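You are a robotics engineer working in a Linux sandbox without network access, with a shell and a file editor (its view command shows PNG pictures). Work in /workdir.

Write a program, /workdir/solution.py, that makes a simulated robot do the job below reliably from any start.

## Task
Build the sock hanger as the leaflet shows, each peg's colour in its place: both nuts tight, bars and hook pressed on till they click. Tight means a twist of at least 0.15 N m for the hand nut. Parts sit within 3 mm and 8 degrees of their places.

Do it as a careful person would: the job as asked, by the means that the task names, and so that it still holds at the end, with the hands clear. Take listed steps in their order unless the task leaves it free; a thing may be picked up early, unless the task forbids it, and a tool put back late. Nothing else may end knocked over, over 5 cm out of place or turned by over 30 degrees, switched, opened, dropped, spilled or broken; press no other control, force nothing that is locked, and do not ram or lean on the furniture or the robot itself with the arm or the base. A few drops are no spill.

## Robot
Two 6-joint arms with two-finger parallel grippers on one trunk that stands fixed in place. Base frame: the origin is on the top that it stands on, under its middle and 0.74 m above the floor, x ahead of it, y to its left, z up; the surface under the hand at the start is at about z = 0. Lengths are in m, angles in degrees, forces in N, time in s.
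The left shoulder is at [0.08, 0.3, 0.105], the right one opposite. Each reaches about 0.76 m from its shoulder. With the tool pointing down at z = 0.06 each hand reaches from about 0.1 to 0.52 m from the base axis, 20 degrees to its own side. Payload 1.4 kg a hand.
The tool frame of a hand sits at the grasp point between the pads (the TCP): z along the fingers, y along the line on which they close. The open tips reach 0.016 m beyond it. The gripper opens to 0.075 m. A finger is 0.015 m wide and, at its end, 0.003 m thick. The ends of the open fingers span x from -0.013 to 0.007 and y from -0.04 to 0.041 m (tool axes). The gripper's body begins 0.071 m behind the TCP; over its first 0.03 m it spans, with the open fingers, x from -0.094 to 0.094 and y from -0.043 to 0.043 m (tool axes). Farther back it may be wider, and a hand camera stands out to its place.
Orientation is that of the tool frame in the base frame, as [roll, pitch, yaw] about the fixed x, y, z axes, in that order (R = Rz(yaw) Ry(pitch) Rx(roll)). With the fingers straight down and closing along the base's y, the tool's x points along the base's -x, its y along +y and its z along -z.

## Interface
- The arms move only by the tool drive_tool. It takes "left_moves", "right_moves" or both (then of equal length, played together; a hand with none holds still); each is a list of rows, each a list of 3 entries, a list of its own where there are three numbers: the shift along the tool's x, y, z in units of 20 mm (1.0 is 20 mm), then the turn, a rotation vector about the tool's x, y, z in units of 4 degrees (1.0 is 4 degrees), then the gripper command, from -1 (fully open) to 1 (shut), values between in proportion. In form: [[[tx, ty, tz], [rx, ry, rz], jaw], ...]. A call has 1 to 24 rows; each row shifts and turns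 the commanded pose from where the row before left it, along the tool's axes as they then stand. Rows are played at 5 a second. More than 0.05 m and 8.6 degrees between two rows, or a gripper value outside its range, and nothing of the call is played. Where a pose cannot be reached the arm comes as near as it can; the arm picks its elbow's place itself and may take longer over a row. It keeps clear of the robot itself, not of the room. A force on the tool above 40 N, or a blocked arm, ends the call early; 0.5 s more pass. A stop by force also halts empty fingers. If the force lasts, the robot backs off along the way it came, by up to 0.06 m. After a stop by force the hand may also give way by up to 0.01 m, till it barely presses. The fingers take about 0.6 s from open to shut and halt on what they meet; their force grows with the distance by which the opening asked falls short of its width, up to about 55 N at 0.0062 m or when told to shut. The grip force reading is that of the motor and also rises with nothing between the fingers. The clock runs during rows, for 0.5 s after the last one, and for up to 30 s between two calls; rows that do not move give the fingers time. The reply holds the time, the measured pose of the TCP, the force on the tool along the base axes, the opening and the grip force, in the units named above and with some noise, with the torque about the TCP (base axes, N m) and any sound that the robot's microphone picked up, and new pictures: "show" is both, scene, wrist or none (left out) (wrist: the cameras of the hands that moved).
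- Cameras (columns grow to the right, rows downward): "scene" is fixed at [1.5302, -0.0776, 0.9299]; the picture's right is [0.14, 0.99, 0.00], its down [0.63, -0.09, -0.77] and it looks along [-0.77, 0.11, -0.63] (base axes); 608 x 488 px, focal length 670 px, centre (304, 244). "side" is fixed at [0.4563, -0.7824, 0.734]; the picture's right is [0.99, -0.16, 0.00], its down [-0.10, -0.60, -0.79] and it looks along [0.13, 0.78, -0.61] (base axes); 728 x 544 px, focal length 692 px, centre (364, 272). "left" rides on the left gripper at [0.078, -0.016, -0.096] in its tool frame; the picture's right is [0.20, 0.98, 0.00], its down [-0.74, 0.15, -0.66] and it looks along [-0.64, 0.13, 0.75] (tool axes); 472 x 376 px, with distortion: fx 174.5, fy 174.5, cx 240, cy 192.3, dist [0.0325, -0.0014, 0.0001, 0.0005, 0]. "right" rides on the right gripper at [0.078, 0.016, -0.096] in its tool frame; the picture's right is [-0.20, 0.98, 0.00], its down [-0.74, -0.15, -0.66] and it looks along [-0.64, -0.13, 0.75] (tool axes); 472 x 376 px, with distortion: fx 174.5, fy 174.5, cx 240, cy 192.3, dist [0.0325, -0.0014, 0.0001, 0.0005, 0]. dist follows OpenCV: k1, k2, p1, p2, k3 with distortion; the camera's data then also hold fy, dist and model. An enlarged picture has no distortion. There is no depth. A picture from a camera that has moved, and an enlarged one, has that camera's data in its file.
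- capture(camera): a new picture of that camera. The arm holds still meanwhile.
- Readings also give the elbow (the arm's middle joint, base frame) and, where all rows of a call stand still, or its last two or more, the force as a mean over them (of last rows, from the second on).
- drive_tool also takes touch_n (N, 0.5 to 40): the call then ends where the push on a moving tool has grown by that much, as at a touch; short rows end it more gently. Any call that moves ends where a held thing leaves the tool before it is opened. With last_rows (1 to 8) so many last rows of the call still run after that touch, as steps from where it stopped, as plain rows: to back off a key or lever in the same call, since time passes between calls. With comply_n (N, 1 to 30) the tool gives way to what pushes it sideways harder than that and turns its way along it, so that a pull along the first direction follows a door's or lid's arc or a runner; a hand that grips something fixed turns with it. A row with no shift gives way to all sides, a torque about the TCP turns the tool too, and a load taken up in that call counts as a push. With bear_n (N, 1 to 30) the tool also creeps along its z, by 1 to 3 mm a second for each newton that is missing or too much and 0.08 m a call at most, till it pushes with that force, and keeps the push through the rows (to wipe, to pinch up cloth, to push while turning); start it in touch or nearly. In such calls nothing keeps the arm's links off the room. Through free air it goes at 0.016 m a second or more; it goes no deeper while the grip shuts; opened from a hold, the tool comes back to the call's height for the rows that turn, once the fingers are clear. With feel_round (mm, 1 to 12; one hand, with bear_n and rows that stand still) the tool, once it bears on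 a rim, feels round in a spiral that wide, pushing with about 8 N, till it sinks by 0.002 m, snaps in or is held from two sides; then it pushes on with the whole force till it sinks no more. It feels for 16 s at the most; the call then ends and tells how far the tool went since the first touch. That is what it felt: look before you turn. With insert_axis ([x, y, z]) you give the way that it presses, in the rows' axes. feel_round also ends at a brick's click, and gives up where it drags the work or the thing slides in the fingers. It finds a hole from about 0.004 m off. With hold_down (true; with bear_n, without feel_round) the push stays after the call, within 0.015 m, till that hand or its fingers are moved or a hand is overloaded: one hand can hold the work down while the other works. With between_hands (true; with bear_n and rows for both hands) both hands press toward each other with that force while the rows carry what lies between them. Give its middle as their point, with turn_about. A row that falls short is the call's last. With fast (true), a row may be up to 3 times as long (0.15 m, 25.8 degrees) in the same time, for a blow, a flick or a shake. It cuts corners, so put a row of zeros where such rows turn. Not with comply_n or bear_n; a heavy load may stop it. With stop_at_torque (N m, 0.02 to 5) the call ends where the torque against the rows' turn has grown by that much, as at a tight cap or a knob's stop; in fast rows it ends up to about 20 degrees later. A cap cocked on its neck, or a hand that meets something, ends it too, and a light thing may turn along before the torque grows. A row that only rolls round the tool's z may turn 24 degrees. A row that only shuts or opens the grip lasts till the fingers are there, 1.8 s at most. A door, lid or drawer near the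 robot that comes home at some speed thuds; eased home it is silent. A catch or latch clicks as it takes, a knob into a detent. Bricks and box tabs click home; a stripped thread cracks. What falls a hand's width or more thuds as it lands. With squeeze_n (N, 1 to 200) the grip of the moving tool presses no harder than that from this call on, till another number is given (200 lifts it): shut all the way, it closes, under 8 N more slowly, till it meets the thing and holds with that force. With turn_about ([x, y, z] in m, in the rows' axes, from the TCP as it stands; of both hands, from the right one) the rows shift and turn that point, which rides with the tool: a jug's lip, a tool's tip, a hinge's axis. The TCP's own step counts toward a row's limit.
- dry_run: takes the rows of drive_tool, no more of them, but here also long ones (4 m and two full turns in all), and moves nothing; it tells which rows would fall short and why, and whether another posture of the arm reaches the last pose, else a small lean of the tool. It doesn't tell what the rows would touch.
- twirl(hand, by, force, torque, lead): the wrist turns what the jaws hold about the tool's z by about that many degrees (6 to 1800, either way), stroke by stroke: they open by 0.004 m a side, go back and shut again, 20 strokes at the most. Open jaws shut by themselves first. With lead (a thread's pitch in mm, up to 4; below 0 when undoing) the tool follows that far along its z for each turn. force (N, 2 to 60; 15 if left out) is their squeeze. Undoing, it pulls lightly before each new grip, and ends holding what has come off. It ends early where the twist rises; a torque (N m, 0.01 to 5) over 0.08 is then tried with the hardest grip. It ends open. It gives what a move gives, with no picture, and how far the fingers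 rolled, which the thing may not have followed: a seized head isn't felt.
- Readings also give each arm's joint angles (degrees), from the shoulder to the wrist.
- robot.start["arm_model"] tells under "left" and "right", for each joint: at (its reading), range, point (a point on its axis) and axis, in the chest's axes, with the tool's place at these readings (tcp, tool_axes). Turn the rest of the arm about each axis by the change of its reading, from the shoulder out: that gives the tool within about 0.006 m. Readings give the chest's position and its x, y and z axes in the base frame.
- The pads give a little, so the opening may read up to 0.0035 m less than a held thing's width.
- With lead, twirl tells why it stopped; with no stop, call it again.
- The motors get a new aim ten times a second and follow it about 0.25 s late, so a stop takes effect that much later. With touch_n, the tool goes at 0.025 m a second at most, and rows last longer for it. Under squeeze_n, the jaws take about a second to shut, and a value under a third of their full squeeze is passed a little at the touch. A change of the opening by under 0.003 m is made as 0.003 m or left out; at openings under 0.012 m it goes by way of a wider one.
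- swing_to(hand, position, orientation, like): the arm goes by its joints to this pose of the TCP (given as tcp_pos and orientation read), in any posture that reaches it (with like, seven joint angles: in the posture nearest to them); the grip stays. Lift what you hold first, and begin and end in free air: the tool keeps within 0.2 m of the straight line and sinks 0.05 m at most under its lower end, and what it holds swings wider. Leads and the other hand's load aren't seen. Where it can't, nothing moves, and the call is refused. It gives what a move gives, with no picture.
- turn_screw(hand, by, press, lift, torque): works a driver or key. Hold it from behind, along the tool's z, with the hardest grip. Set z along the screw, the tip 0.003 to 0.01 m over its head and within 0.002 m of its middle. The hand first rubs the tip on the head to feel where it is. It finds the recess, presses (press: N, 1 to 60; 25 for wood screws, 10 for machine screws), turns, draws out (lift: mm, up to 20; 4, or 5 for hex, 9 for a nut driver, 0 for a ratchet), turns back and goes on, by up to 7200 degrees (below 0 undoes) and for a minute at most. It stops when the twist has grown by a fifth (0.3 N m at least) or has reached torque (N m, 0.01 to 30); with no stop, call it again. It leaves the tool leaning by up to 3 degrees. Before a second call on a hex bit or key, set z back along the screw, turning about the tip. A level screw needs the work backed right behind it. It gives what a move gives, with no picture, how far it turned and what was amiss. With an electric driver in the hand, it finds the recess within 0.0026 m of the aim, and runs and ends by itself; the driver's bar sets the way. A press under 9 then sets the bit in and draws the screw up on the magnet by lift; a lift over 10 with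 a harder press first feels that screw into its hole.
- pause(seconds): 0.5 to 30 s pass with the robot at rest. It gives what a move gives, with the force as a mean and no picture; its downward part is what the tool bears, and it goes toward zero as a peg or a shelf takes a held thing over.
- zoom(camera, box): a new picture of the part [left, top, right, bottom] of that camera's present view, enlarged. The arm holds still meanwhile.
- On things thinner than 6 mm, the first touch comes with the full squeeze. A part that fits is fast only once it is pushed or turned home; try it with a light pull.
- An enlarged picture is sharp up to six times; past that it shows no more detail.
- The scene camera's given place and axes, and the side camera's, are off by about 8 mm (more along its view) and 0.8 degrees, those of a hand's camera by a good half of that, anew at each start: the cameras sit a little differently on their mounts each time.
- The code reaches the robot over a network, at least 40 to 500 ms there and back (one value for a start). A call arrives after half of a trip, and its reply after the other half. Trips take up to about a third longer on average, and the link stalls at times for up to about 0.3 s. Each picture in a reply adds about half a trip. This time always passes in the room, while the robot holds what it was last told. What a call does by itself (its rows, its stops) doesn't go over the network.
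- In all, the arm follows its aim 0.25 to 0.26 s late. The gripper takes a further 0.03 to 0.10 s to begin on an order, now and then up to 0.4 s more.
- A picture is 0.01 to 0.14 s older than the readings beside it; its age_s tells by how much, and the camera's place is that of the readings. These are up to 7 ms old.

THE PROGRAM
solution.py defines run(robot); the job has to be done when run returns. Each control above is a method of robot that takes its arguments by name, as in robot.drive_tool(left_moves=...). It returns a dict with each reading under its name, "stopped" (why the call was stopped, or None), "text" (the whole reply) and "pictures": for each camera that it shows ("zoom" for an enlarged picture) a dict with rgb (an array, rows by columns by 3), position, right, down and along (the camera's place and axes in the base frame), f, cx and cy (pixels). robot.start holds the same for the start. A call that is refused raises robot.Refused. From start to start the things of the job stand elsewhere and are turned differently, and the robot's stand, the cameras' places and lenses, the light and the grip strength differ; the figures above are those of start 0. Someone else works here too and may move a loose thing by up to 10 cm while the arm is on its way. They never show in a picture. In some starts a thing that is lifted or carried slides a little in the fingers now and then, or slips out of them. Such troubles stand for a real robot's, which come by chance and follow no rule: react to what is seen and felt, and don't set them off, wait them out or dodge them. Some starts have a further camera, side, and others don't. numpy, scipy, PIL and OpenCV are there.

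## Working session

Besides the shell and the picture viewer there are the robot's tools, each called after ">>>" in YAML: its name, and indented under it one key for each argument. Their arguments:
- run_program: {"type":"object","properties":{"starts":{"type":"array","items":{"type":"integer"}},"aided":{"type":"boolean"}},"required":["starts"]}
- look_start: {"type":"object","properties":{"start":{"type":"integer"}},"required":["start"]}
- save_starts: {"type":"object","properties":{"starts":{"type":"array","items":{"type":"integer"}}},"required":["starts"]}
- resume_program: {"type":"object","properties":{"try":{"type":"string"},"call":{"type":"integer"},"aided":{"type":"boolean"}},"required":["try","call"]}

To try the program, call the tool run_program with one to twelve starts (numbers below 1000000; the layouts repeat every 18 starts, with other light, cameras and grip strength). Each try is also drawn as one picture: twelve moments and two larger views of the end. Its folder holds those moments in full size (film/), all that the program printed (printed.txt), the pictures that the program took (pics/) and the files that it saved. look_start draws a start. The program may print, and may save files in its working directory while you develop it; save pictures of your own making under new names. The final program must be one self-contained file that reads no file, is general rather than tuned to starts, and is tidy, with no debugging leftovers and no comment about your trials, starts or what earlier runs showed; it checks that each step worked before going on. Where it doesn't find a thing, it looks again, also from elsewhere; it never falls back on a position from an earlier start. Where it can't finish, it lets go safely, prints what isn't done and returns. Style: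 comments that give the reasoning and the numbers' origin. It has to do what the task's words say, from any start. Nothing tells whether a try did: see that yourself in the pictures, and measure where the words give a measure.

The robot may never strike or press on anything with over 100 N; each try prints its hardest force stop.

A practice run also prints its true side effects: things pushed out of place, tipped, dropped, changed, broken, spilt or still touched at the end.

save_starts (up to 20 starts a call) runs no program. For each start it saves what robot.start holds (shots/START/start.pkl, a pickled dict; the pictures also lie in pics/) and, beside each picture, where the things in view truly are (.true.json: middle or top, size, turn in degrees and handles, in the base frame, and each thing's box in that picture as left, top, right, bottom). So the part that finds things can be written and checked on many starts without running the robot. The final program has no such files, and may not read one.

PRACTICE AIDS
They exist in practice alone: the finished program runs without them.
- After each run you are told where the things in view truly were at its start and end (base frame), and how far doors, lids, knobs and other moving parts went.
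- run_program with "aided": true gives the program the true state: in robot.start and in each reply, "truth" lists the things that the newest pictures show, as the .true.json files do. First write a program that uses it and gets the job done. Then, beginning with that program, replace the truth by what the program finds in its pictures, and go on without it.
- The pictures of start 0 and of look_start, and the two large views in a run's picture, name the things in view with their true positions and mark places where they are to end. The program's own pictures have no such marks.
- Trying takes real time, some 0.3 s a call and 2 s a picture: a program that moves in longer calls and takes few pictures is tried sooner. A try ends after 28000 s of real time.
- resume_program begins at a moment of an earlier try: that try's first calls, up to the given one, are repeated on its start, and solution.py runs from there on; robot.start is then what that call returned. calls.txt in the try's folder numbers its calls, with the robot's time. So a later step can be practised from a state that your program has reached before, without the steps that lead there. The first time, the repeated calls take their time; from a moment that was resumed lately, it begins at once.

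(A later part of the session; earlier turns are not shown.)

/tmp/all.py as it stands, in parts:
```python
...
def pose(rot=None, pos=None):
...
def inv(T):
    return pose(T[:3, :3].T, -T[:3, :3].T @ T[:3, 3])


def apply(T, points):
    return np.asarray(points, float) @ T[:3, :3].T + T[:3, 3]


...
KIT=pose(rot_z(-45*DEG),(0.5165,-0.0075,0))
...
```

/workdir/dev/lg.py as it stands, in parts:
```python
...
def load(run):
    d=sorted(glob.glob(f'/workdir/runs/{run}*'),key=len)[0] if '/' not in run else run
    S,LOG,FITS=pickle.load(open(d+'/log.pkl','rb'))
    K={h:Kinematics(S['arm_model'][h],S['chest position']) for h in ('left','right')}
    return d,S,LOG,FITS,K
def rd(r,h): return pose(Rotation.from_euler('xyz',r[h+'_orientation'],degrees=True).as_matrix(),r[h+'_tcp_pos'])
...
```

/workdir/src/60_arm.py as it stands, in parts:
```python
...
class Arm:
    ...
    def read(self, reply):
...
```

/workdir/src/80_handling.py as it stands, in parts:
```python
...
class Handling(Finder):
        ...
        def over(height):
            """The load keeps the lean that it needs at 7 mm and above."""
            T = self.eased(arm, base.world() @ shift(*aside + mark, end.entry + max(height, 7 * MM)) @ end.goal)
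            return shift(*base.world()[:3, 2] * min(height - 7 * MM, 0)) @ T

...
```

```bash
cd /workdir; cat src/75_finding.py
```

```text
# ---------------------------------------------------------------- finding things

def paint_distance(features, paint):
    """How unlike a paint each colour is, in standard deviations. Shade and sheen change the
    brightness and the saturation much, but the hue hardly at all."""
    nominal = PAINT_FEATURES[paint]
    vivid = np.linalg.norm(nominal[..., 1:], axis=-1)
    hue, off = unit(nominal[..., 1:]), features - nominal * (1, 0.8, 0.8)
    along = np.sum(off[..., 1:] * hue, -1)
    across = np.linalg.norm(off[..., 1:] - along[..., None] * hue, axis=-1)
    return np.sqrt((off[..., 0] / (0.11 + 0.28 * vivid)) ** 2 + (along / (0.05 + 0.18 * vivid)) ** 2 + (across / 0.05) ** 2)


class Clues:
    """A view at a third of its size, beside what the known things would look like in it."""

    def __init__(self, view, known=()):
        self.view, self.features = view, view.features(1.0)[1::3, 1::3]
        grid = np.stack(np.meshgrid(*(np.arange(1, size, 3) for size in view.size)), -1)
        self.rays = view.rays(grid.reshape(-1, 2))
        self.depth, self.paint = np.full(grid.shape[:2], np.inf), np.full(grid.shape[:2], -1)
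        self.explain(list(known) + view.shades)
        mat = self.paint == PAINTS.index('mat')
        if mat.mean() > 0.02:  # the mat is a neutral grey, so it shows the camera's colour cast
            cast = np.median(self.features[mat] - PAINT_FEATURES[self.paint[mat]], 0)
            self.features = self.features - cast * np.float32([0, 1, 1])

    def explain(self, bodies):
        depth, paint = (hit.reshape(self.depth.shape) for hit in first_hits(bodies, self.view.eye.world()[:3, 3], self.rays))
        self.paint, self.depth = np.where(depth < self.depth, paint, self.paint), np.minimum(depth, self.depth)

    def seek(self, paint):
        """Rates each pixel, from -1 to 1, for showing this paint rather than what is known to be there."""
        paint = PAINTS.index(paint)
        known = np.where(self.paint < 0, 2.5, np.minimum(paint_distance(self.features, self.paint), 3))
        for ground in ('mat', 'table'):  # these shine, so they are compared with themselves, as a whole and nearby
            mask = self.paint == PAINTS.index(ground)
            if mask.any():
                blur = self.view.f / 3 * 0.02 / np.median(self.depth[mask])
                near = cv2.GaussianBlur(np.dstack([self.features, mask]) * mask[..., None], (0, 0), blur)[mask]
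                usual = np.array(np.broadcast_arrays(np.median(self.features[mask], 0), near[:, :3] / near[:, 3:]))
                known[mask] = np.minimum(np.linalg.norm(self.features[mask] - usual, axis=2).min(0) / 0.07, 3)
        self.rating = np.clip(np.maximum(known, 1.2) - np.maximum(paint_distance(self.features, paint), 1.2), -0.4, 1)
        alike = cv2.dilate((self.paint == paint).astype(np.uint8), np.ones((3, 3))) > 0
        self.rating[alike] = np.minimum(self.rating[alike], 0)
        wide = cv2.GaussianBlur(self.rating, (0, 0), self.view.f / 3 * 0.025 / np.median(self.depth[self.paint >= 0]))
        self.rating -= np.clip(2 * wide - 0.3, 0, np.maximum(self.rating, 0))  # no part is as big as a table or an arm
        # Seen at a glance of under 20 degrees, the mat glares and things show only their shaded sides.
        self.rating *= np.clip(-5 * self.rays[:, 2] - 1.3, 0.1, 1).reshape(self.rating.shape).astype(np.float32)

    def rate(self, points):
        """The rating at each point, or 0 where it can't be seen."""
        local = apply(inv(self.view.eye.world()), points).astype(np.float32)
        at = np.floor((self.view.centre + 0.5 + self.view.f * local[..., :2] / np.maximum(local[..., 2:], 0.01)) / 3).astype(int)
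        inside = np.all((at >= 0) & (at < self.rating.shape[::-1]), -1)
        column, row = np.moveaxis(at * inside[..., None], -1, 0)
        return self.rating[row, column] * (inside & (np.linalg.norm(local, axis=-1) < self.depth[row, column] + 4 * MM))


def merits(clues, Ts, points, weights=1.0):
    """How well the views agree with a thing's points, for each of a batch of its poses."""
    out = []
    for batch in np.array_split(Ts, len(Ts) // 4000 + 1):
        placed = points @ batch[:, :3, :3].transpose(0, 2, 1) + batch[:, None, :3, 3]
        out.append(sum(clue.rate(placed) for clue in clues))
    return np.mean(np.concatenate(out) * weights, 1)


def likeness(clues, Ts, name):
    """The merits of poses of a part. Its lit side tells most: in the shade, grey is as dark as the mat."""
    points, normals = CORES[name]
    lit = np.clip(Ts[:, 2, :3] @ normals.T + 0.25, 0, 1)
    return merits(clues, Ts, points, lit / lit.mean(1, keepdims=True))


def apart(places, merit, distance, most):
    """Indices of the best places, no two of them close together."""
    picks, left = [], np.argsort(-merit)
    while len(left) and len(picks) < most:
        picks.append(left[0])
        left = left[np.linalg.norm(places[left] - places[left[0]], axis=1) > distance]
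    return picks


def core_points(shape, count=120):
    """Points just under the surface of a shape, and the way out from each."""
    points = np.random.default_rng(0).uniform(shape.low, shape.high, (40000, 3))
    points = points[np.abs(shape.gap(points) + 1.2 * MM) < 0.7 * MM][:count]
    return points, unit(shape.gap(points[:, None] + 2.5 * MM * np.eye(3)) - shape.gap(points[:, None] - 2.5 * MM * np.eye(3)))


def patch(x, y, counts):
    """Points (m) of a grid over a level oblong (mm), and points 15 mm outside its rim."""
    xs, ys = (np.linspace(low + 15, high - 15, count) for (low, high), count in zip((x, y), counts))
    inside = [(a, b, 0) for a in xs for b in ys]
    outside = [(a, b, 0) for a in xs for b in (y[0] - 15, y[1] + 15)] + [(a, b, 0) for a in (x[0] - 15, x[1] + 15) for b in ys]
    return np.array(inside + outside) * MM, np.r_[np.ones(len(inside)), -np.ones(len(outside))]


def bar_marks():
    """Patches on each long face of a bar, at the hub and at the eyes: the face's normal, nine points of the
    patch and then six on the shank beside it, and whether the patch is a hole."""
    for normal, y in itertools.product(turns(1, np.arange(4) * 90 * DEG)[:, :, 2], (-BAR_EYE, 0, BAR_EYE)):
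        flank, across = abs(normal[0]) > 0.5, np.cross(normal, (0, 1, 0))
        depth, shank = ((9.85 if y else 8.5), 6.45) if flank else (BEAM / 2, BEAM / 2)
        rows = [(depth, y + k * (4 if y else 2)) for k in (-1, 0, 1)]
        rows += [(shank, 0.72 * y + k * (3 if y else 16)) for k in (-1, 1)]
        points = [out * normal + (0, along, BEAM / 2) + k * across for out, along in rows for k in (-2, 0, 2)]
        yield normal, np.array(points) * MM, not flank and (y != 0 or normal[2] < 0)


BAR_MARKS = list(bar_marks())
PAGE = LEAFLET_BOARD @ pose(rot_z(math.pi) @ rot_x(90 * DEG))  # x to the reader's right, y up the page
SEATS = {'spine': [shift(z=SPINE_TOP * MM)],
         **dict.fromkeys(COLOURS, [shift(x * MM, k * RACK_PITCH * MM, RACK_TOP * MM) for x in RACK_ROWS for k in range(-2, 3)])}
# The leaflet's list of parts, with the plainest to see first.
KIT_LIST = ['spine'] + 4 * ['blue'] + 4 * ['yellow'] + 2 * ['red'] + 4 * ['bar'] + 2 * ['nut'] + ['hook', 'post']
RESTS = np.array([np.eye(3), rot_x(math.pi), rot_x(90 * DEG), rot_x(-90 * DEG), rot_y(90 * DEG), rot_y(-90 * DEG)])
NUT_RESTS = np.r_[RESTS[:2], turns(2, np.arange(0, 360, 30) * DEG) @ RESTS[2]]
NUT_HEAD = shift(z=14.5 * MM)  # its middle
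CELL = 3 * MM  # the grid over the tray and the table round it, on which loose parts are sought
CELLS = np.stack(np.meshgrid(np.arange(-0.5, 0.47, CELL), np.arange(-0.36, 0.19, CELL), [0.0], indexing='ij'), -1)[:, :, 0]
ON_MAT = np.all(np.abs(CELLS[..., :2]) < (0.37, 0.128), -1)
MAT_MIDST = (0.365, 0.122)  # half its size, less some 5 mm
UNKNOWN_SHAPE = Shape([box(about(0, 740), about(0, 255), (0, SPINE_TOP + STUD_HEIGHT), 'clear', lines='none')])
# The table's back corners are hardly in view and hold other things, such as a 9 cm tub. The arms keep above them.
CORNERS_SHAPE = Shape([box(x, (-700, -335), (0, 100), 'clear', lines='none') for x in ((-800, -470), (170, 600))])
# Postures with the hand off the tray and over the bare table, against which the black fingers show well.
ASIDE = {'left': [np.array([swing, -20, 95, 72, 0, 0]) * DEG for swing in (60, 40)],
         'right': [np.array([-40, -25, 75, pitch, yaw, 0]) * DEG for pitch, yaw in ((76, 0), (60, -15), (60, 15))]}
ACROSS = np.array([-8, -25, 70, 76, 32, 100]) * DEG  # the left hand then overlooks the space between the arms, from 0.4 m up
CORES = {name: core_points(SHAPES[name]) for name in KIT_LIST}
# The eyes (mm, on the spine) of the outer bars, the inner bars and the spine: the order of the leaflet's steps.
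EYES = [[(x, BAR_EYE), (x, -BAR_EYE), (-x, BAR_EYE), (-x, -BAR_EYE)] for x in TENONS[::-1]] + [[(SPINE_EYE, 0), (-SPINE_EYE, 0)]]
PLAN_MIDDLE, PLAN_SCALE = np.array([100.8, 44.6]), 0.364  # the leaflet's view from above, measured on its page (mm)
PART_PAINTS = {'spine': 'white', 'bar': 'teal', 'nut': 'orange', 'post': 'grey', 'hook': 'white', **{c: c for c in COLOURS}}


def spine_doubt(part=None):
    """The spine has little play in its cradle, but the weight of one peg rolls it by up to 6 degrees."""
    if part is not None and part.name in COLOURS:
        return spread((0.5, 0.7, 0.7), (2.5, 0.15, 0.1))
    return spread((0.5, 0.3, 0.4), (0.4, 0.15, 0.1))


class Finder(Cell):
    def named(self, name, parent):
        return [thing for thing in self.things if thing.name == name and thing.parent is parent]

    # --- looking

    def sight(self, camera, part):
        """How many points of a part's outline a fixed camera would show, enlarged."""
        width, height = 6 * camera.size
        picture = {'rgb': np.broadcast_to(0, (height, width, 3)), 'f': 6 * camera.f, 'cx': width / 2, 'cy': height / 2}
        return Outline(View(picture, camera.frame), part, self.scene(), 6).plain.sum()

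    def look(self, arm, region, free=(), witness=None, cameras=1, pressed=False, attempts=4):
        """Fits the hand and the free things to its camera's view of a region, and to the views of
        the fixed cameras that show most of the `witness`: the one lacks depth, the others detail."""
        fixed = [] if witness is None else sorted(self.fixed, key=lambda camera: -self.sight(camera, witness))[:cameras]
        steady = [] if pressed else self.kit()
        bodies = [thing for thing in self.things if thing in steady or set(thing.chain()) & set(free)]
        shots = [(camera, np.r_[region, apply(witness.world(), witness.shape.corners)]) for camera in fixed]
        return self.fit([(arm.camera, region)] + shots, list(free), bodies, attempts)

    def lookout(self, arm, point, earlier=()):
        """A pose of the hand, well clear of things, from which its camera sees a point past the
        fingers; if it can be, from another side than from the `earlier` places."""
        outward = math.atan2(*(point - arm.kin.base)[1::-1])
        best, others = (-math.inf, None), [body for body in self.scene() if body not in arm.bodies()]
        for turn, tilt, distance in itertools.product((0, -30, 30, -60, 60), (0, 15, 30, 45, 60), (0.25, 0.33, 0.42, 0.55)):
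            rot = pointing(outward + turn * DEG, tilt * DEG)
            sight = rot @ rot_y(-17 * DEG)[:, 2]  # the middle of what the hand leaves free of the picture
            place = point - distance * sight
            T = pose(rot, place - rot @ arm.camera.frame.T[:3, 3])
            joints = arm.joints(T)[None]
            if arm.kin.margin(joints) < 8 * DEG:
                continue
            hidden = first_hits(others, place, unit(cube(point, 0.015) - place))[0] < distance - 0.04
            again = sum(max(0, sight @ unit(point - other)) ** 12 for other in earlier)
            merit = -8 * distance - abs(turn) / 100 - 4 * hidden.mean() - 4 * again
            if merit > best[0] and self.gaps(arm, joints, 0.03, self.other(arm).bodies(), reach=0.04).min() > 0.035:
                best = (merit, T)
        return best

    # --- the tray and the leaflet

    def standing_places(self, clues, face, size, counts, most):
        """The likeliest poses of a big thing that stands on the table within the arms' reach and
        turns an oblong face to the camera."""
        points, weights = patch(*size, counts)
        points, clues = apply(face, points), [clues]
        grid = np.meshgrid(np.arange(0.1, 0.8, 0.03), np.arange(-0.6, 0.7, 0.03), np.arange(0, 360, 8) * DEG)
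        x, y, yaw = np.reshape(grid, (3, -1))
        Ts = poses(turns(2, yaw), np.c_[x, y, 0 * x])
        Ts = Ts[np.sum((Ts @ face)[:, :3, 2] * unit(clues[0].view.eye.world()[:3, 3] - Ts[:, :3, 3]), 1) > 0.15]
        for size in (1, 0.6, 0.3):
            best = Ts[np.argsort(-merits(clues, Ts, points, weights))[:300]]
            jitter = self.random.standard_normal((15, 300, 3)) * size
            Ts = (best @ poses(turns(2, jitter[..., 2] * 3 * DEG), jitter * (0.012, 0.012, 0))).reshape(-1, 4, 4)
        ends = np.c_[Ts[:, :2, 3], 0.2 * Ts[:, :2, 0]]
        return Ts[apart(ends, merits(clues, Ts, points, weights), 0.02, most)]

    def find_tray(self, camera):
        """The mat is a dark oblong on the light table; the holders on it tell its ends apart."""
        clues = Clues(self.snap(camera))
        clues.rating = np.clip((np.percentile(clues.features[..., 0], 85) - 0.22 - clues.features[..., 0]) / 0.1, -1, 1)
        tray, told, best = Frame(np.eye(4), standing(10, 1.5), None, SHAPES['tray'], 'tray'), camera.frame.T, (0.45, None)
        for T in self.standing_places(clues, np.eye(4), (about(0, 740), about(0, 255)), (10, 4), 2):
            for turn in (0, math.pi):
                tray.T = T @ pose(rot_z(turn))
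                support = Fit([clues.view], [tray], self.scene() + [tray], [camera.frame, tray]).solve().support()[0]
                best = best_of([best, (support, tray.T, camera.frame.T)])
                camera.frame.T = told
        say('tray', camera.name, best[0])
        return None if best[1] is None else best[1:]

    def find_leaflet(self, cameras, least, guesses=()):
        """The page is light and has print all over it. From behind, it is found only near one of the guesses."""
        clues = [Clues(self.snap(camera), self.stand) for camera in cameras]
        for clue in clues:
            light = clue.view.features(0.6)[..., 0]
            paper, bright = cv2.morphologyEx(light, cv2.MORPH_CLOSE, np.ones((7, 7))), np.percentile(light, 85)
            near = clue.view.f * 0.02 / np.linalg.norm(clue.view.eye.world()[:3, 3] - self.tray.T[:3, 3])
            ink = cv2.GaussianBlur(((paper - light > 0.06) & (paper > bright - 0.15)).astype(np.float32), (0, 0), near)
            clue.rating = np.clip(np.minimum((paper - bright + 0.2) / 0.08, ink / 0.04 - 1), -1, 1)[1::3, 1::3]
        leaflet, best = Frame(np.eye(4), standing(15, 4), None, SHAPES['leaflet'], 'leaflet'), (least, None)
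        pages = [self.standing_places(clue, PAGE, (about(0, LEAFLET_WIDTH), (0, LEAFLET_SLOPE)), (7, 5), 10) for clue in clues]
< truncated lines 232-300 >
...ice(CORES[name][0], count))
            return dropped(poses(rot, spots[seed] - at_seed + self.random.normal(0, 3 * MM, (count, 3))), layers[seed])

        heights = np.arange(6 * MM, max(shape.high[2] - shape.low[2], 0.02), 0.01)
        some = area & np.all(np.indices(area.shape) % 2, 0)
        spots = CELLS[some] + UP * (relief[:, None, some, None] + heights[:, None, None])
        layers, spots = np.repeat((0, 1), spots[0].size // 3), apply(self.tray.T, spots.reshape(-1, 3))
        merit = merits(clues, poses(np.eye(3), spots), cube(np.zeros(3), 3 * MM)[[0, 3, 5, 6]]) + 0.01 * layers
        seeds = apart(spots, merit, 0.02, 30)
        promise = np.array([likeness(clues, drawn(seed, 250), name).max() for seed in seeds])
        for seed in np.array(seeds)[apart(spots[seeds], promise, max(0.025, 0.5 * shape.radius), 5)]:
            Ts = drawn(seed, 1500)
            for size in 0.7 ** np.arange(6):
                best = Ts[np.argsort(-likeness(clues, Ts, name))[:40]]
                steps = self.random.normal(0, size * 4 * MM, (8, 40, 3))
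                rot = turns(2, 2 * steps[..., 2] / shape.radius) @ best[:, :3, :3]
                young = poses(rot, best[:, :3, 3] + (best[:, :3, :3] - rot) @ shape.middle + steps)
                Ts = np.r_[best, dropped(young.reshape(-1, 4, 4), layers[seed])]
                if size > 0.6:
                    out += list(Ts[apart(Ts[:, :3, :3].reshape(-1, 9), likeness(clues, Ts, name), 1.5, 3)[1:]])
            out.append(Ts[np.argmax(likeness(clues, Ts, name))])
        return np.reshape(out, (-1, 4, 4))

    def proof(self, part, clues):
        """Fits a part to the views' edges, and rates it by these and by its colour."""
        fit = Fit([clue.view for clue in clues], [part], self.things + self.stand + [part], [part]).solve()
        return fit.rating() + 0.3 * min(1.0, likeness(clues, part.T[None], part.name)[0])

    def likeliest(self, name, clues, near=np.zeros(3), reach=math.inf, enough=0.85, seats=(), fallen=True):
        """The rating and pose of the part of this kind that the views show best among what is not yet known.
        A true pose rates about 1 and a false one about 0.5. Of poses that fit about as well, the plainest
        wins: in a seat, upright, level, askew."""
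        for clue in clues:
            clue.seek(PART_PAINTS[name])
        part, found = Frame(np.eye(4), spread(0.4, 0.5), None, SHAPES[name], name), [(0.0, None)]
        seats = np.array(list(seats) + [self.tray.T @ seat for seat in SEATS.get(name, ())])
        if len(seats):
            part.T = seat = seats[np.argmax(likeness(clues, seats, name))]
            rating = self.proof(part, clues)
            found.append((rating + 0.15 * (rating > 0.65), seat))
        around = np.linalg.norm(apply(self.tray.T, CELLS)[..., :2] - near[:2], axis=2) < reach
        turn = 3 * MM / part.shape.radius / DEG
        for area, upright in itertools.product((around & ON_MAT, around & ~ON_MAT), (True, False)[:1 + fallen]):
            if area.sum() < 20 or best_of(found)[0] > enough:
                continue
            Ts, level = self.guesses(name, clues, area, RESTS[:1] if upright else RESTS[1:]), []
            for part.T in Ts[np.argsort(-likeness(clues, Ts, name))[:10]]:
                axes = block_diag(part.T[:3, :3], part.T[:3, :3])
                part.cov = axes.T @ standing(2.5, turn) @ axes
                level.append((self.proof(part, clues) + 0.06 + 0.06 * upright, part.T))
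            found += level
            part.cov = spread(2.5, 1.5 * turn)
            for _, part.T in sorted(level, key=lambda entry: -entry[0])[:4 * (best_of(found)[0] < enough)]:
                found.append((self.proof(part, clues), part.T))
        say('locate', name, round(best_of(found)[0], 2), None if len(found) == 1 else pose_step(self.tray.world(), best_of(found)[1]) * MMD)
        return best_of(found)

    def hole_merit(self, bar, view):
        """How well a view bears out a bar's holes, which differ from the faces round them by 0.2 or more."""
        merit, T, eye = 0.0, bar.world(), view.eye.world()[:3, 3]
        others = self.things + self.stand + view.shades
        for normal, points, holed in BAR_MARKS:
            sight, pixels = apply(T, points) - eye, view.pixels(apply(T, points))
            facing = -unit(sight[4]) @ T[:3, :3] @ normal
            inside = facing > 0.3 and np.all((pixels > 0) & (pixels < view.size))
            if inside and np.all(first_hits(others, eye, unit(sight))[0] > np.linalg.norm(sight, axis=1)):
                seen = view.colours(apply(T, points), 0.9)
                contrast = np.median(np.linalg.norm(seen[:9] - np.median(seen[9:], 0), axis=1))
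                merit += facing * min(contrast / 0.11 - 1, 1) * (1 if holed else -1)
        return merit

    def tell_roll(self, bar, views):
        """A bar's outline is much the same on whichever face it lies; its eyes and its socket tell which is up."""
        first, middle, found = bar.T, shift(z=BEAM / 2 * MM), []
        for quarter in range(4):
            bar.T, bar.cov = first @ middle @ pose(rot_y(quarter * 90 * DEG)) @ inv(middle), spread(1.5, (0.7, 3, 0.7))
            edges = Fit(views, [bar], self.things + self.stand + [bar], [bar]).solve().rating()
            merit = sum(self.hole_merit(bar, view) for view in views) + 6 * edges
            found.append((merit, bar.T) if quarter else (merit + 0.5 * (lean_of(first) < DEG), first))
        say('roll', np.array([merit for merit, _ in found]))
        bar.T = best_of(found)[1]

    def head_merit(self, nut, view):
        """The area in which a view bears out the orange of a nut's head, less that in which it doesn't, in faces of the head."""
        eye, grid = view.eye.world(), np.indices((31, 31, 1)).reshape(3, -1).T - (15, 15, 0)
        points = (nut.world() @ NUT_HEAD)[:3, 3] + grid * MM @ eye[:3, :3].T
        paint = first_hits(self.things + self.stand + view.shades + [nut], eye[:3, 3], unit(points - eye[:3, 3]))[1]
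        orange = np.clip((view.colours(points, 0.9)[:, 1] - 0.35) / 0.15, -1, 1)  # grey things show 0.2 at most, the head 0.5
        return np.sum(orange * np.isin(paint, [PAINTS.index('orange'), PAINTS.index('hole')])) / (math.pi * 11 ** 2)

    def tell_stance(self, nut, views):
        """A nut's head looks round from any side, so each way in which it can rest is tried in its place."""
        head, found = nut.T @ NUT_HEAD, []
        for rot in [head[:3, :3], *NUT_RESTS]:
            axes = block_diag(rot, rot)
            nut.T, nut.cov = pose(rot, head[:3, 3]) @ inv(NUT_HEAD), axes.T @ spread(2.5, (0.01, 0.01, 9)) @ axes
            edges = Fit(views, [nut], self.things + self.stand + [nut], [nut]).solve(2).rating()
            found.append((edges + 0.7 * np.mean([self.head_merit(nut, view) for view in views]) + 0.04 * bool(found), nut.T))
        say('stance', np.array([merit for merit, _ in found]))
        nut.T = best_of(found)[1]

    def locate(self, name, clues, least, **limits):
        """Adds a part of this kind to the known things, if the views show one well enough."""
        rating, T = self.likeliest(name, clues, **limits)
        if rating < least:
            return None
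        part = self.add(name, inv(self.tray.T) @ T, self.tray)
        for clue in clues:
            clue.explain([part])
        return part

    def keepsake(self, view):
        """Clues from a view, which stay true when the arms move on."""
        view.eye = Frame(view.eye.world())
        view.shades = [Frame(body.world(), shape=body.shape) for arm in self.arms for body in arm.bodies()]
        return Clues(view, self.things + self.stand)

    def fixed_clues(self, regions, free=()):
        """Views of some regions by each fixed camera, which the known things in them calibrate."""
        clues = []
        for camera in self.fixed:
            fit = self.fit([(camera, region) for region in regions], list(free), self.kit())
            self.keep(fit)
            clues += [self.keepsake(view) for view in fit.views]
        return clues

    def hand_clues(self, arms, point, size, earlier=()):
        """Takes a hand to where it overlooks a point; what it sees of known things also calibrates it."""
        places = [clue.view.eye.T[:3, 3] for clue in earlier]
        _, T, arm = best_of([(*self.lookout(arm, point, places), arm) for arm in arms])
        if T is None:
            return []
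        try:
            self.rest(self.other(arm))
            self.travel(arm, T, 0.03)
        except Trouble as trouble:
            trouble.report()
            return []
        fit = self.fit([(arm.camera, None), (arm.camera, cube(point, (size, size, 0.04)))], [], self.kit())
        self.keep(fit)
        return [self.keepsake(fit.views[1])]

    def place_cameras(self):
        """Finds the tray, and brings the fixed cameras into one frame with it."""
        seen = {camera: self.find_tray(camera) for camera in self.fixed}
        seen = {camera: result for camera, result in seen.items() if result}
        if seen:
            self.fixed = list(seen)
            self.tray = self.add('tray', seen[self.fixed[0]][0])
        for camera, (tray, eye) in seen.items():
            camera.frame.T, camera.frame.cov = self.tray.T @ inv(tray) @ eye, spread((3, 3, 8), 0.3)
        return bool(seen)

    def stand_aside(self, arm):
        arm.slide(shift(0, -0.01 * (arm.side == 'right'), 0.035) @ arm.hand.T)
        for posture in ASIDE[arm.side]:
            self.travel(arm, posture)
            if self.find_mount(arm):
                return
        raise Trouble(f'the {arm.side} camera does not show its fingers')

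    def survey(self):
        """Finds everything, and calibrates the hand cameras and the left arm on the way."""
        left, right = self.arms
        for posture in (left.joints(shift(z=0.04) @ left.hand.T), self.HOME['left'], None):
            if self.place_cameras():
                break
            if posture is None:
                raise Trouble('the tray is not to be seen')
            self.travel(left, posture)
        seen = self.find_leaflet(self.fixed, 0.75)
        self.pin_to_robot()

        # Till the parts are found, the arms keep out of the whole space that they could fill.
        self.stand.append(Frame(np.eye(4), None, self.tray, UNKNOWN_SHAPE))
        self.stand_aside(left)
        if not seen and not self.find_leaflet(self.fixed, 0.75):
            if not self.find_leaflet(self.look_across(), 0.55):
                raise Trouble('the leaflet is not to be seen')
            self.travel(left, ASIDE['left'][0])
        self.stand_aside(right)
        self.stand.insert(0, Frame(self.tray.T.copy(), shape=CORNERS_SHAPE, name='corners'))

        # Parts in the holders show well from afar; the others are sought from ever more sides. A nut looks
        # much the same standing or lying, so a part is taken to have fallen over only if nothing else fits.
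        clues = self.fixed_clues([apply(self.tray.T, cube((x, 0, 0.05), (0.2, 0.14, 0.05))) for x in (-0.2, 0.2)])
        missing = [name for name in KIT_LIST if name not in SEATS or not self.locate(name, clues, 0.85, reach=0)]
        for least, spots in ((0.85, (-0.3, 0.05)), (0.85, (-0.33,)), (0.82, (-0.1, -0.3)), (0.78, (0.2, -0.33))):
            for x in spots if missing else ():
                clues += self.hand_clues([left], apply(self.tray.T, (x, 0, 0.04)), 0.13, clues)
            missing = [name for name in missing if not self.locate(name, clues, least, fallen=least < 0.8)]
        self.stand.pop()
        if missing:
            raise Trouble('not found: ' + ', '.join(missing))
        self.spine = self.named('spine', self.tray)[0]

    def seek(self, part, seats):
        """Looks for a lost part in ever wider circles round where it last was."""
        clues, last = [], part.world()[:3, 3] * (1, 1, 0) + 0.05 * UP
        for least, size in ((0.85, 0.14), (0.75, 0.14), (0.7, 0.25), (0.62, 0.45)):
            limits = dict(near=last, reach=1.4 * size, enough=1.1)
            self.spine.cov = spine_doubt(part)
            clues += self.fixed_clues([cube(last, (size, size, 0.05))], [self.spine])
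            rating, T = self.likeliest(part.name, clues, seats=[base.world() @ T for base, T in seats], **limits)
            spot = (apply(T, part.shape.middle), part.shape.radius + 0.04) if rating > 0.65 else (last, size)
            clues += self.hand_clues(self.arms, *spot, clues)
            rating, T = self.likeliest(part.name, clues, seats=[base.world() @ T for base, T in seats], **limits)
            if rating > least:
                part.T, part.parent = inv(self.tray.T) @ T, self.tray
                mounted = any(np.allclose(T, base.world() @ seat) for base, seat in seats if base is self.spine)
                if part.name in ('bar', 'nut') and not mounted:
                    clues += [self.keepsake(self.snap(camera, apply(part.world(), part.shape.corners))) for camera in self.fixed]
                    (self.tell_roll if part.name == 'bar' else self.tell_stance)(part, [clue.view for clue in clues])
                skin = apply(part.T, SKINS[part.name])  # a fit can sink it into the ground, where no finger could follow
                ground = MAT_TOP * MM * np.all(np.abs(skin[:, :2]) < MAT_MIDST, 1)
                part.T[2, 3] += max(0.0, np.max(ground - skin[:, 2]))
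                return True
        return False

    def strays(self, things, region):
        """Those of the things that the fixed cameras don't show where they are thought to be."""
        views, out = [self.snap(camera, region) for camera in self.fixed], []
        for thing in things:
            thing.cov = spread(1.5, 1.5)
            fit = Fit(views, [thing], self.scene(), [thing]).solve()
            fit.undo()
            out += [] if fit.shows(thing, 0.45) else [thing]
        say('strays', [thing.name for thing in out])
        return out

    def refind(self, part, seats):
        """Finds a part that has slipped or been moved, which may be in one of the seats (a base and a pose
        on it each), and then any loose neighbour that is no longer where it was."""
        self.things.remove(part)
        self.refit_tray()
        loose = [thing for thing in self.things if thing.parent is self.tray and thing is not self.spine]
        strays = self.strays(loose, cube(part.world()[:3, 3] * (1, 1, 0.4), (0.16, 0.16, 0.05)))
        self.things = [thing for thing in self.things if thing not in strays]
        self.missed = [thing for thing in [part] + strays if thing.parent is not ROOM]
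        found = self.seek(part, seats)
        self.things.append(part)
        for thing in strays:
            self.seek(thing, [(thing.parent, thing.T)])
            self.things.append(thing)
        self.missed = []
        if not found:
            raise Trouble(f'the {part} is not to be found')
```

```bash
cd /workdir; cat dev/pp.py; sed -n 170,192p runs/065_start127/calls.txt | cut -c1-200; ls runs/065_start127/pics | awk -F_ '$1>=160 && $1<=192' | grep png | tr '\n' ' '; cat dev/lg.py | head -30
```

```text
import sys
exec(open('/workdir/dev/lg.py').read())
from PIL import Image, ImageDraw
out=sys.argv[1]; cols=int(sys.argv[2]); ims=[]
for spec in sys.argv[3:]:
    run,ns=spec.split(':')
    d,S,LOG,FF,K=load(run); pf=picfiles(d,LOG)
    sel=[]
    for t in ns.split(','):
        if '-' in t: a,b=map(int,t.split('-')); sel+=[n for n in range(a,b+1) if n in pf]
        else: sel.append(int(t))
    for n in sel:
        if n in pf:
            im=Image.open(pf[n]).convert('RGB').resize((472,376)); ImageDraw.Draw(im).text((4,360),run[-7:]+' '+str(n),fill=(255,0,0)); ims.append(im)
rows=-(-len(ims)//cols); M=Image.new('RGB',(472*cols,376*rows))
for i,im in enumerate(ims): M.paste(im,(i%cols*472,i//cols*376))
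M.save('/workdir/view/'+out+'.png')
170 220.9 s swing_to
171 221.8 s swing_to
172 222.6 s swing_to
173 223.4 s swing_to
174 225.8 s drive_tool
175 226.6 s drive_tool
176 227.6 s drive_tool
177 230.5 s drive_tool
178 230.6 s zoom
179 230.8 s zoom
180 231.0 s zoom
181 232.3 s swing_to
182 232.5 s zoom
183 232.6 s zoom
184 233.8 s swing_to
185 233.9 s zoom
186 234.1 s zoom
187 235.3 s drive_tool
188 236.6 s drive_tool
189 236.7 s zoom
190 236.9 s zoom
191 237.9 s drive_tool
192 239.2 s drive_tool
161_zoom.png 162_zoom.png 164_zoom.png 165_zoom.png 166_zoom.png 170_zoom.png 171_zoom.png 172_zoom.png 175_zoom.png 176_zoom.png 177_zoom.png 179_zoom.png 180_zoom.png 181_zoom.png 184_zoom.png 185_zoom.png 189_zoom.png 190_zoom.png exec(open('/workdir/dev/sim.py').read())
def load(run):
    d=sorted(glob.glob(f'/workdir/runs/{run}*'),key=len)[0] if '/' not in run else run
    S,LOG,FITS=pickle.load(open(d+'/log.pkl','rb'))
    K={h:Kinematics(S['arm_model'][h],S['chest position']) for h in ('left','right')}
    return d,S,LOG,FITS,K
def rd(r,h): return pose(Rotation.from_euler('xyz',r[h+'_orientation'],degrees=True).as_matrix(),r[h+'_tcp_pos'])
def picfiles(d,LOG):
    """call number -> zoom file"""
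    fs=sorted(glob.glob(d+'/pics/*_zoom.png'),key=lambda f:int(os.path.basename(f).split('_')[0])); ns=[e[0] for e in LOG if e[1]=='zoom']
    return dict(zip(ns,fs[len(fs)-len(ns):]))
ALL=dict(SHAPES,trunk=TRUNK_SHAPE,foot=FOOT_SHAPE)
def fitscene(F):
    out=[];nf=nl=0
    for name,T,shown,free in F['bodies']:
        if name=='finger': sh=FINGER_SHAPES[(-1,1)[nf%2]]; nf+=1
        elif name=='link': sh=LINK_SHAPES[nl%3]; nl+=1
        elif name=='palm': sh=palm_shape(pose(pos=(.078,0,-.096)))
        else: sh=ALL[name]
        b=Frame(T,None,None,sh,name); b.shown=shown; out.append(b)
    return out
def fitviews(d,LOG,F):
    pf=picfiles(d,LOG); return [View(loadpic(pf[call]),Frame(E)) for call,pic,E in F['views'] if call in pf]
def showfit(d,LOG,F,scale=1,only=None):
    S=fitscene(F); return [overlay(v,[b for b in S if (b.shown if only is None else b.name in only)],S,scale,5) for v in fitviews(d,LOG,F)]
def moves(LOG,K,h,lo=0,hi=1e9):
    prev=None
    for n,name,kw,r,note in LOG:
        if name=='zoom' or h+'_tcp_pos' not in r: continue
        T=rd(r,h); q=K[h].joints(T)
```

```bash
cd /workdir; export OMP_NUM_THREADS=1 OPENBLAS_NUM_THREADS=1; python3 dev/pp.py m119 4 065_start127:164,165,168,169,178,179,180,182,183,185,186,190; python3 - <<'E'
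exec(open('/workdir/dev/lg.py').read())
d,S,LOG,FF,K=load('065_start127')
for n,name,kw,r,note in LOG:
    if 173<=n<=188 and name!='zoom':
        T=rd(r,'right'); 
        extra=''
        if name=='swing_to':
            A=pose(Rotation.from_euler('xyz',kw['orientation'],degrees=True).as_matrix(),kw['position']); extra=f"aim-read {(A[:3,3]-T[:3,3])@KIT[:3,:3]*1e3} joints {np.array(kw['like'])-np.array(r['right_joint angles'])}"
        print(n,name,apply(inv(KIT),T[:3,3])*1e3,r['right_grip_width'],r['right_wrist_force'],r['stopped'],extra, r['right_joint angles'])
E
```

```text
173 swing_to [349.52 -79.41  20.2 ] 0.0339 [-8.7, 1.5, -0.2] None aim-read [ -0.86  -1.96 -13.46] joints [-0.08  1.11  0.    0.21 -0.19  0.06  0.07] [-6.3, 64.3, 0.0, 41.5, 28.8, 63.5, -20.7]
174 drive_tool [348.6  -80.33  15.1 ] 0.0188 [1.2, -0.5, 0.5] None  [-6.3, 64.6, 0.0, 41.8, 28.7, 63.5, -20.7]
175 drive_tool [348.67 -80.4   15.1 ] 0.0182 [1.6, -0.3, 1.0] None  [-6.3, 64.6, 0.0, 41.8, 28.7, 63.5, -20.7]
176 drive_tool [349.17 -78.91  25.6 ] 0.0182 [2.3, -0.6, -2.3] None  [-6.3, 63.5, 0.0, 42.1, 28.4, 63.5, -20.7]
177 drive_tool [135.62 -94.89 106.3 ] 0.0179 [-8.4, -3.4, 2.5] None  [6.9, 24.4, 0.0, 89.4, 24.6, 58.9, -24.2]
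181 swing_to [ 131.59 -100.34   90.4 ] 0.0179 [2.3, -1.1, 0.4] None aim-read [14.67 18.35 27.72] joints [ 0.23 -1.21  0.   -0.25 -6.81  0.57 -0.47] [6.6, 22.9, 0.0, 96.1, 17.9, 58.2, -24.3]
184 swing_to [ 132.02 -100.2    91.8 ] 0.0179 [-15.4, -6.9, 3.5] None aim-read [ 8.35 16.82 -9.77] joints [ 1.15  2.65  0.   -0.78 -4.44  2.41 -0.37] [6.9, 23.6, 0.0, 93.9, 20.9, 58.9, -25.0]
187 drive_tool [137.89 -89.52  81.3 ] 0.0339 [-3.1, -1.4, 0.4] None  [7.8, 25.6, 0.0, 93.8, 17.6, 61.0, -25.1]
188 drive_tool [139.16 -94.61 113.3 ] 0.0339 [-0.1, 0.7, -2.2] None  [7.1, 21.2, 0.0, 94.6, 17.7, 60.4, -25.3]
```

View /workdir/view/m119.png

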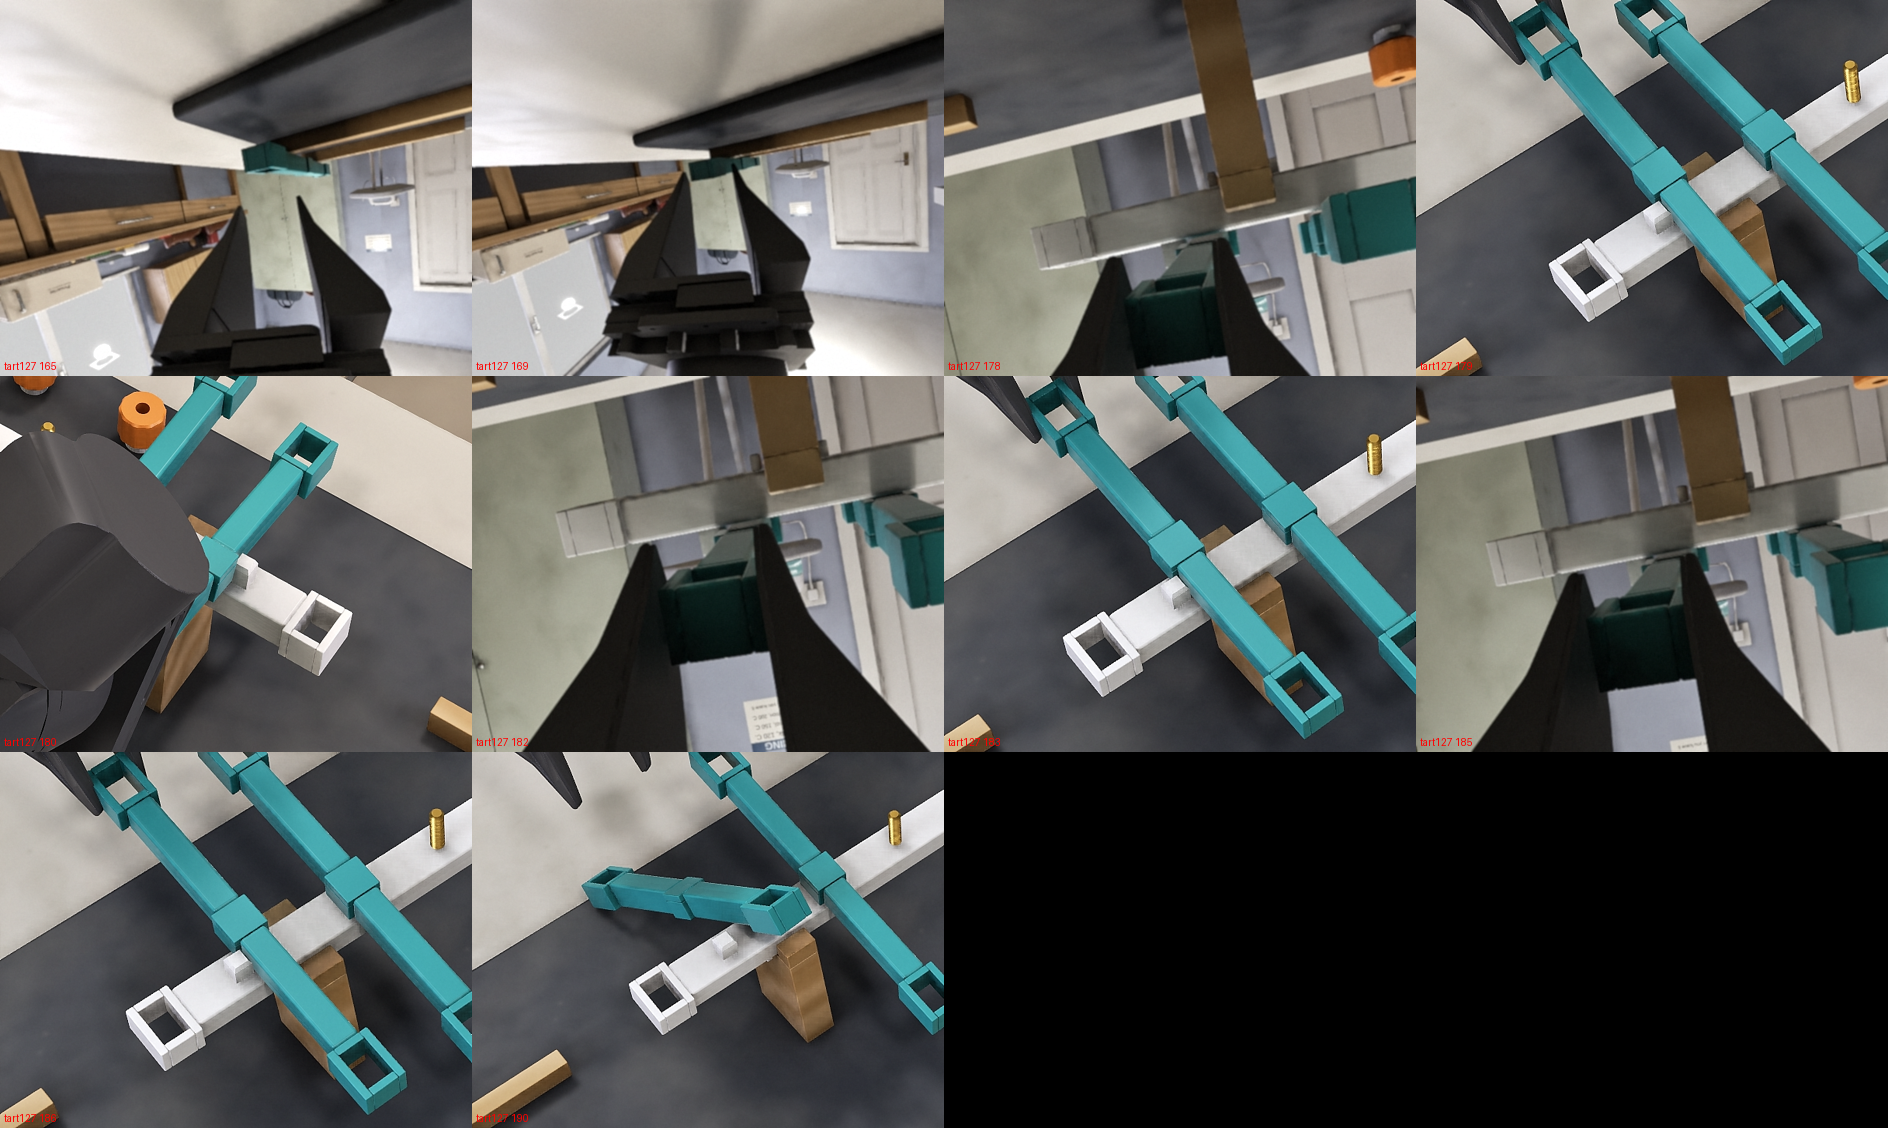

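```bash
cd /workdir; python3 - <<'E'
import glob,re,numpy as np,collections
acc=collections.defaultdict(list); over=collections.defaultdict(list)
def nums(s): return np.array([float(x) for x in s.split()])
for f in sorted(glob.glob('runs/0[4-6]*/trace.txt')):
    name=None; last=None; first=True
    L=open(f).read().split('\n')
    for i,l in enumerate(L):
        m=re.match(r'\[(\d+) \d+s\] plan (\w+)',l)
        if m: name=m[2]; first=True; name='peg' if name in('blue','yellow','red') else name
        m=re.match(r'\[(\d+) \d+s\]   over \[([^\]]*)\]',l)
        if m: over[name].append((nums(m[2]),f[5:-10],m[1],first)); first=False
        m=re.match(r'\[(\d+) \d+s\]   peck \d+ seen \[([^\]]*)\]',l)
        if m:
            s=nums(m[2])
            if s[2]<(-5.5 if name in('bar','nut','hook') else -3):
                tr=[x for x in L[i+1:i+9] if 'TROUBLE' in x]
                acc[name].append((np.hypot(*s[:2]),s,f[5:-10],m[1],tr[0][-40:] if tr else ''))
for k,v in acc.items():
    v.sort(key=lambda e:-e[0]); a=np.array([e[0] for e in v]); print(k,len(v),np.percentile(a,[50,90,99]).round(1))
    for e in v[:7]: print('    ',round(e[0],1),*e[1:])
for k,v in over.items():
    w=[e for e in v if e[0][2]<1 and np.hypot(*e[0][:2])>4]
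    print('over',k,len(v),len(w))
    for e in w[:12]: print('     ',*e)
E
sed -n 228,305p src/75_finding.py
```

```text
bar 533 [0.5 1.  2.2]
     15.8 [-10.15 -12.17  -8.43] 065_start127 186 TROUBLE the bar is not where it was left
     5.3 [ 0.92  5.24 -9.84] 056_start3 323 TROUBLE the bar is not where it was left
     2.5 [-0.72  2.36 -9.78] 041_start0 175 
     2.5 [-2.24 -1.02 -6.01] 043_start3 334 
     2.2 [  2.12  -0.59 -10.22] 054_start593456 191 
     2.2 [-2.06 -0.65 -9.84] 044_start13 227 
     2.1 [  1.09   1.84 -10.07] 061_start593456 241 
post 93 [0.7 1.2 1.7]
     1.7 [-0.87  1.43 -9.83] 049_start999999 351 
     1.7 [ -1.16   1.18 -14.07] 043_start8 363 
     1.6 [  0.75  -1.41 -14.94] 059_start2 113 34s] TROUBLE the nut is not where it was
     1.5 [ -0.77   1.25 -11.74] 059_start8 110 
     1.2 [-1.17  0.44 -8.02] 059_start6 114 
     1.2 [ -0.38   1.19 -10.02] 041_start8 350 
     1.2 [-0.61 -1.04 -5.74] 054_start19 385 
nut 201 [0.6 1.4 1.9]
     2.0 [-0.29  2.01 -9.6 ] 060_start29 492 
     1.9 [ 0.37  1.89 -8.42] 061_start593456 431 
     1.9 [-0.   1.9 -5.8] 044_start8 547 
     1.8 [  1.72   0.68 -10.32] 044_start13 613 
     1.8 [ 1.25  1.36 -8.37] 046_start23 572 
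     1.8 [-1.25  1.36 -6.22] 060_start28 395 
     1.8 [ 1.37  1.22 -7.65] 061_start124 658 
peg 825 [1.1 2.2 3.5]
     4.5 [-1.91 -4.05 -6.53] 060_start15 892 
     4.3 [ 1.99  3.84 -4.76] 043_start9 746 
     4.1 [  2.26   3.47 -10.44] 060_start15 863 
     4.1 [ -1.6   -3.78 -10.9 ] 060_start29 985 
     4.1 [ -0.05   4.05 -13.73] 061_start126 900 
     3.7 [-0.42  3.69 -8.91] 044_start10 722 
     3.7 [-0.47 -3.65 -7.78] 045_start16 705 
hook 73 [0.8 1.5 1.9]
     1.9 [ -0.05   1.93 -11.29] 049_start999999 1039 
     1.8 [ -0.64   1.71 -11.61] 061_start127 1083 
     1.8 [ 0.09  1.82 -7.92] 045_start0 1187 
     1.8 [ 1.44  1.03 -6.75] 044_start10 985 
     1.6 [  0.45   1.54 -10.11] 044_start5 965 
     1.6 [ 0.66  1.46 -8.23] 054_start44 1099 
     1.5 [ 0.47  1.43 -6.88] 041_start16 962 
over bar 781 3
      [-2.65 -5.04  0.8 ] 041_start17 201 False
      [-3.04 -4.18  0.36] 057_start16 307 False
      [-10.27 -11.89  -8.07] 065_start127 183 True
over post 104 0
over nut 250 2
      [-4.28 -1.75  0.59] 044_start13 604 False
      [-1.89 -5.05  0.68] 054_start37 395 False
over peg 895 7
      [-4.46  0.04 -0.62] 043_start0 1301 True
      [-3.02 -4.34  0.1 ] 043_start9 1259 False
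      [-2.68 -3.9   0.05] 045_start3 952 False
      [ 4.27  3.56 -0.31] 049_start617 725 True
      [-2.23 -3.91  0.22] 054_start43 920 False
      [ 1.28 -6.03 -0.53] 060_start16 953 False
      [3.97 1.96 0.39] 060_start25 716 True
over hook 74 0
            ink = cv2.GaussianBlur(((paper - light > 0.06) & (paper > bright - 0.15)).astype(np.float32), (0, 0), near)
            clue.rating = np.clip(np.minimum((paper - bright + 0.2) / 0.08, ink / 0.04 - 1), -1, 1)[1::3, 1::3]
        leaflet, best = Frame(np.eye(4), standing(15, 4), None, SHAPES['leaflet'], 'leaflet'), (least, None)
        pages = [self.standing_places(clue, PAGE, (about(0, LEAFLET_WIDTH), (0, LEAFLET_SLOPE)), (7, 5), 10) for clue in clues]
        for leaflet.T in itertools.chain(guesses, *pages):
            support, count = Fit([clue.view for clue in clues], [leaflet], self.scene() + [leaflet], [leaflet]).solve().support()
            best = best_of([best, (support * min(1, count / 100), leaflet.T)])
        say('leaflet', best[0])
        if best[1] is not None:
            self.leaflet = self.add('leaflet', best[1])
        return best[1] is not None

    def look_across(self):
        """Takes the left hand to a place from where it sees the leaflet's page; the tray calibrates it there."""
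        left = self.arms[0]
        self.travel(left, ACROSS, 0.02)
        self.keep(self.fit([(left.camera, None)], [], self.kit()))
        return [left.camera] + self.fixed

    def pin_to_robot(self):
        """The fixed cameras' places are told to some 2 cm. The arms' feet, whose places are
        exact, show by how much they, and with them the tray, have to be shifted."""
        robot = Frame(shift(*self.tray.T[:2, 3]), standing(20, 0.8))
        feet = [Frame(inv(robot.T) @ arm.foot.T, None, robot, FOOT_SHAPE) for arm in self.arms]
        scene = self.things + feet + [body for arm in self.arms for body in arm.bodies()]
        for camera in self.fixed:
            view = self.snap(camera, cube(self.arms[0].foot.T[:3, 3] * (1, 1, 0), (0.09, 0.15, 0.02)))
            fit = Fit([view], feet, scene, [robot]).solve(24)
            say('pin', *fit.support(), fit.strayed() * MMD)
            support, count = fit.support()
            if support > 0.68 and count >= 20:  # a foot shows some 0.9 of its outline; slid along itself, it still finds 0.6
                break
            fit.undo()
        for frame in self.things + [camera.frame for camera in self.fixed]:
            frame.T = fit.priors[0] @ inv(robot.T) @ frame.T

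    def read_colours(self, camera):
        """The pegs' colours for each group of eyes, from the leaflet's view from above."""
        spots = [apply(self.leaflet.T @ PAGE, [(np.array(eye) * PLAN_SCALE + PLAN_MIDDLE + (dx, dy)).tolist() + [0]
                                               for eye in eyes for dx in (-1, 1) for dy in (-2, 2)] * np.full(3, MM))
                 for eyes in EYES]
        view = self.snap(camera, np.concatenate([cube(spot, 0.02) for spot in np.concatenate(spots)]))
        seen = [view.colours(points, 0.8) for points in spots]
        unlike = {order: [np.median(paint_distance(features, PAINTS.index(paint))) for features, paint in zip(seen, order)]
                  for order in itertools.permutations(COLOURS)}
        best, second = sorted(unlike, key=lambda order: sum(unlike[order]))[:2]
        say('colours', best, np.array(unlike[best]), np.array(unlike[second]))
        return best if max(unlike[best]) < 3.5 and sum(unlike[second]) > sum(unlike[best]) + 3 else None

    # --- the parts

    def relief(self):
        """The height of what a part could lie on, over the cells of the tray's surroundings:
        once for all known things, and once without the high ones, under which a part can roll."""
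        above = apply(self.tray.T, 100 * UP)
        rays = unit(apply(self.tray.T, CELLS.reshape(-1, 3)) - above)
        top = np.maximum(above[2] + rays[:, 2] * first_hits(self.things, above, rays)[0], 0).reshape(CELLS.shape[:2])
        return np.array([top, np.where(top > 0.04, MAT_TOP * MM, top)])

    def guesses(self, name, clues, area, rests):
        """Likely poses of a loose part in an area of the cells. Poses are drawn at random round the
        spots where the views agree on its colour, let down on what lies there, and the fittest breed."""
        shape, relief, to_tray, out = SHAPES[name], self.relief(), inv(self.tray.T), []

        def dropped(Ts, layer):
            skin = apply(to_tray, SKINS[name] @ Ts[:, :3, :3].transpose(0, 2, 1) + Ts[:, None, :3, 3])
            cell = np.clip(np.rint((skin - CELLS[0, 0])[..., :2] / CELL).astype(int), 0, np.array(CELLS.shape[:2]) - 1)
            Ts[:, 2, 3] += np.max(relief[layer, cell[..., 0], cell[..., 1]] - skin[..., 2], 1) + shape.r.max()
            return Ts

        def drawn(seed, count):
            rot = turns(2, self.random.uniform(0, 2 * math.pi, count)) @ self.random.choice(rests, count)
            at_seed = np.einsum('nij,nj->ni', rot, self.random.choice(CORES[name][0], count))
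            return dropped(poses(rot, spots[seed] - at_seed + self.random.normal(0, 3 * MM, (count, 3))), layers[seed])

        heights = np.arange(6 * MM, max(shape.high[2] - shape.low[2], 0.02), 0.01)
        some = area & np.all(np.indices(area.shape) % 2, 0)
        spots = CELLS[some] + UP * (relief[:, None, some, None] + heights[:, None, None])
```

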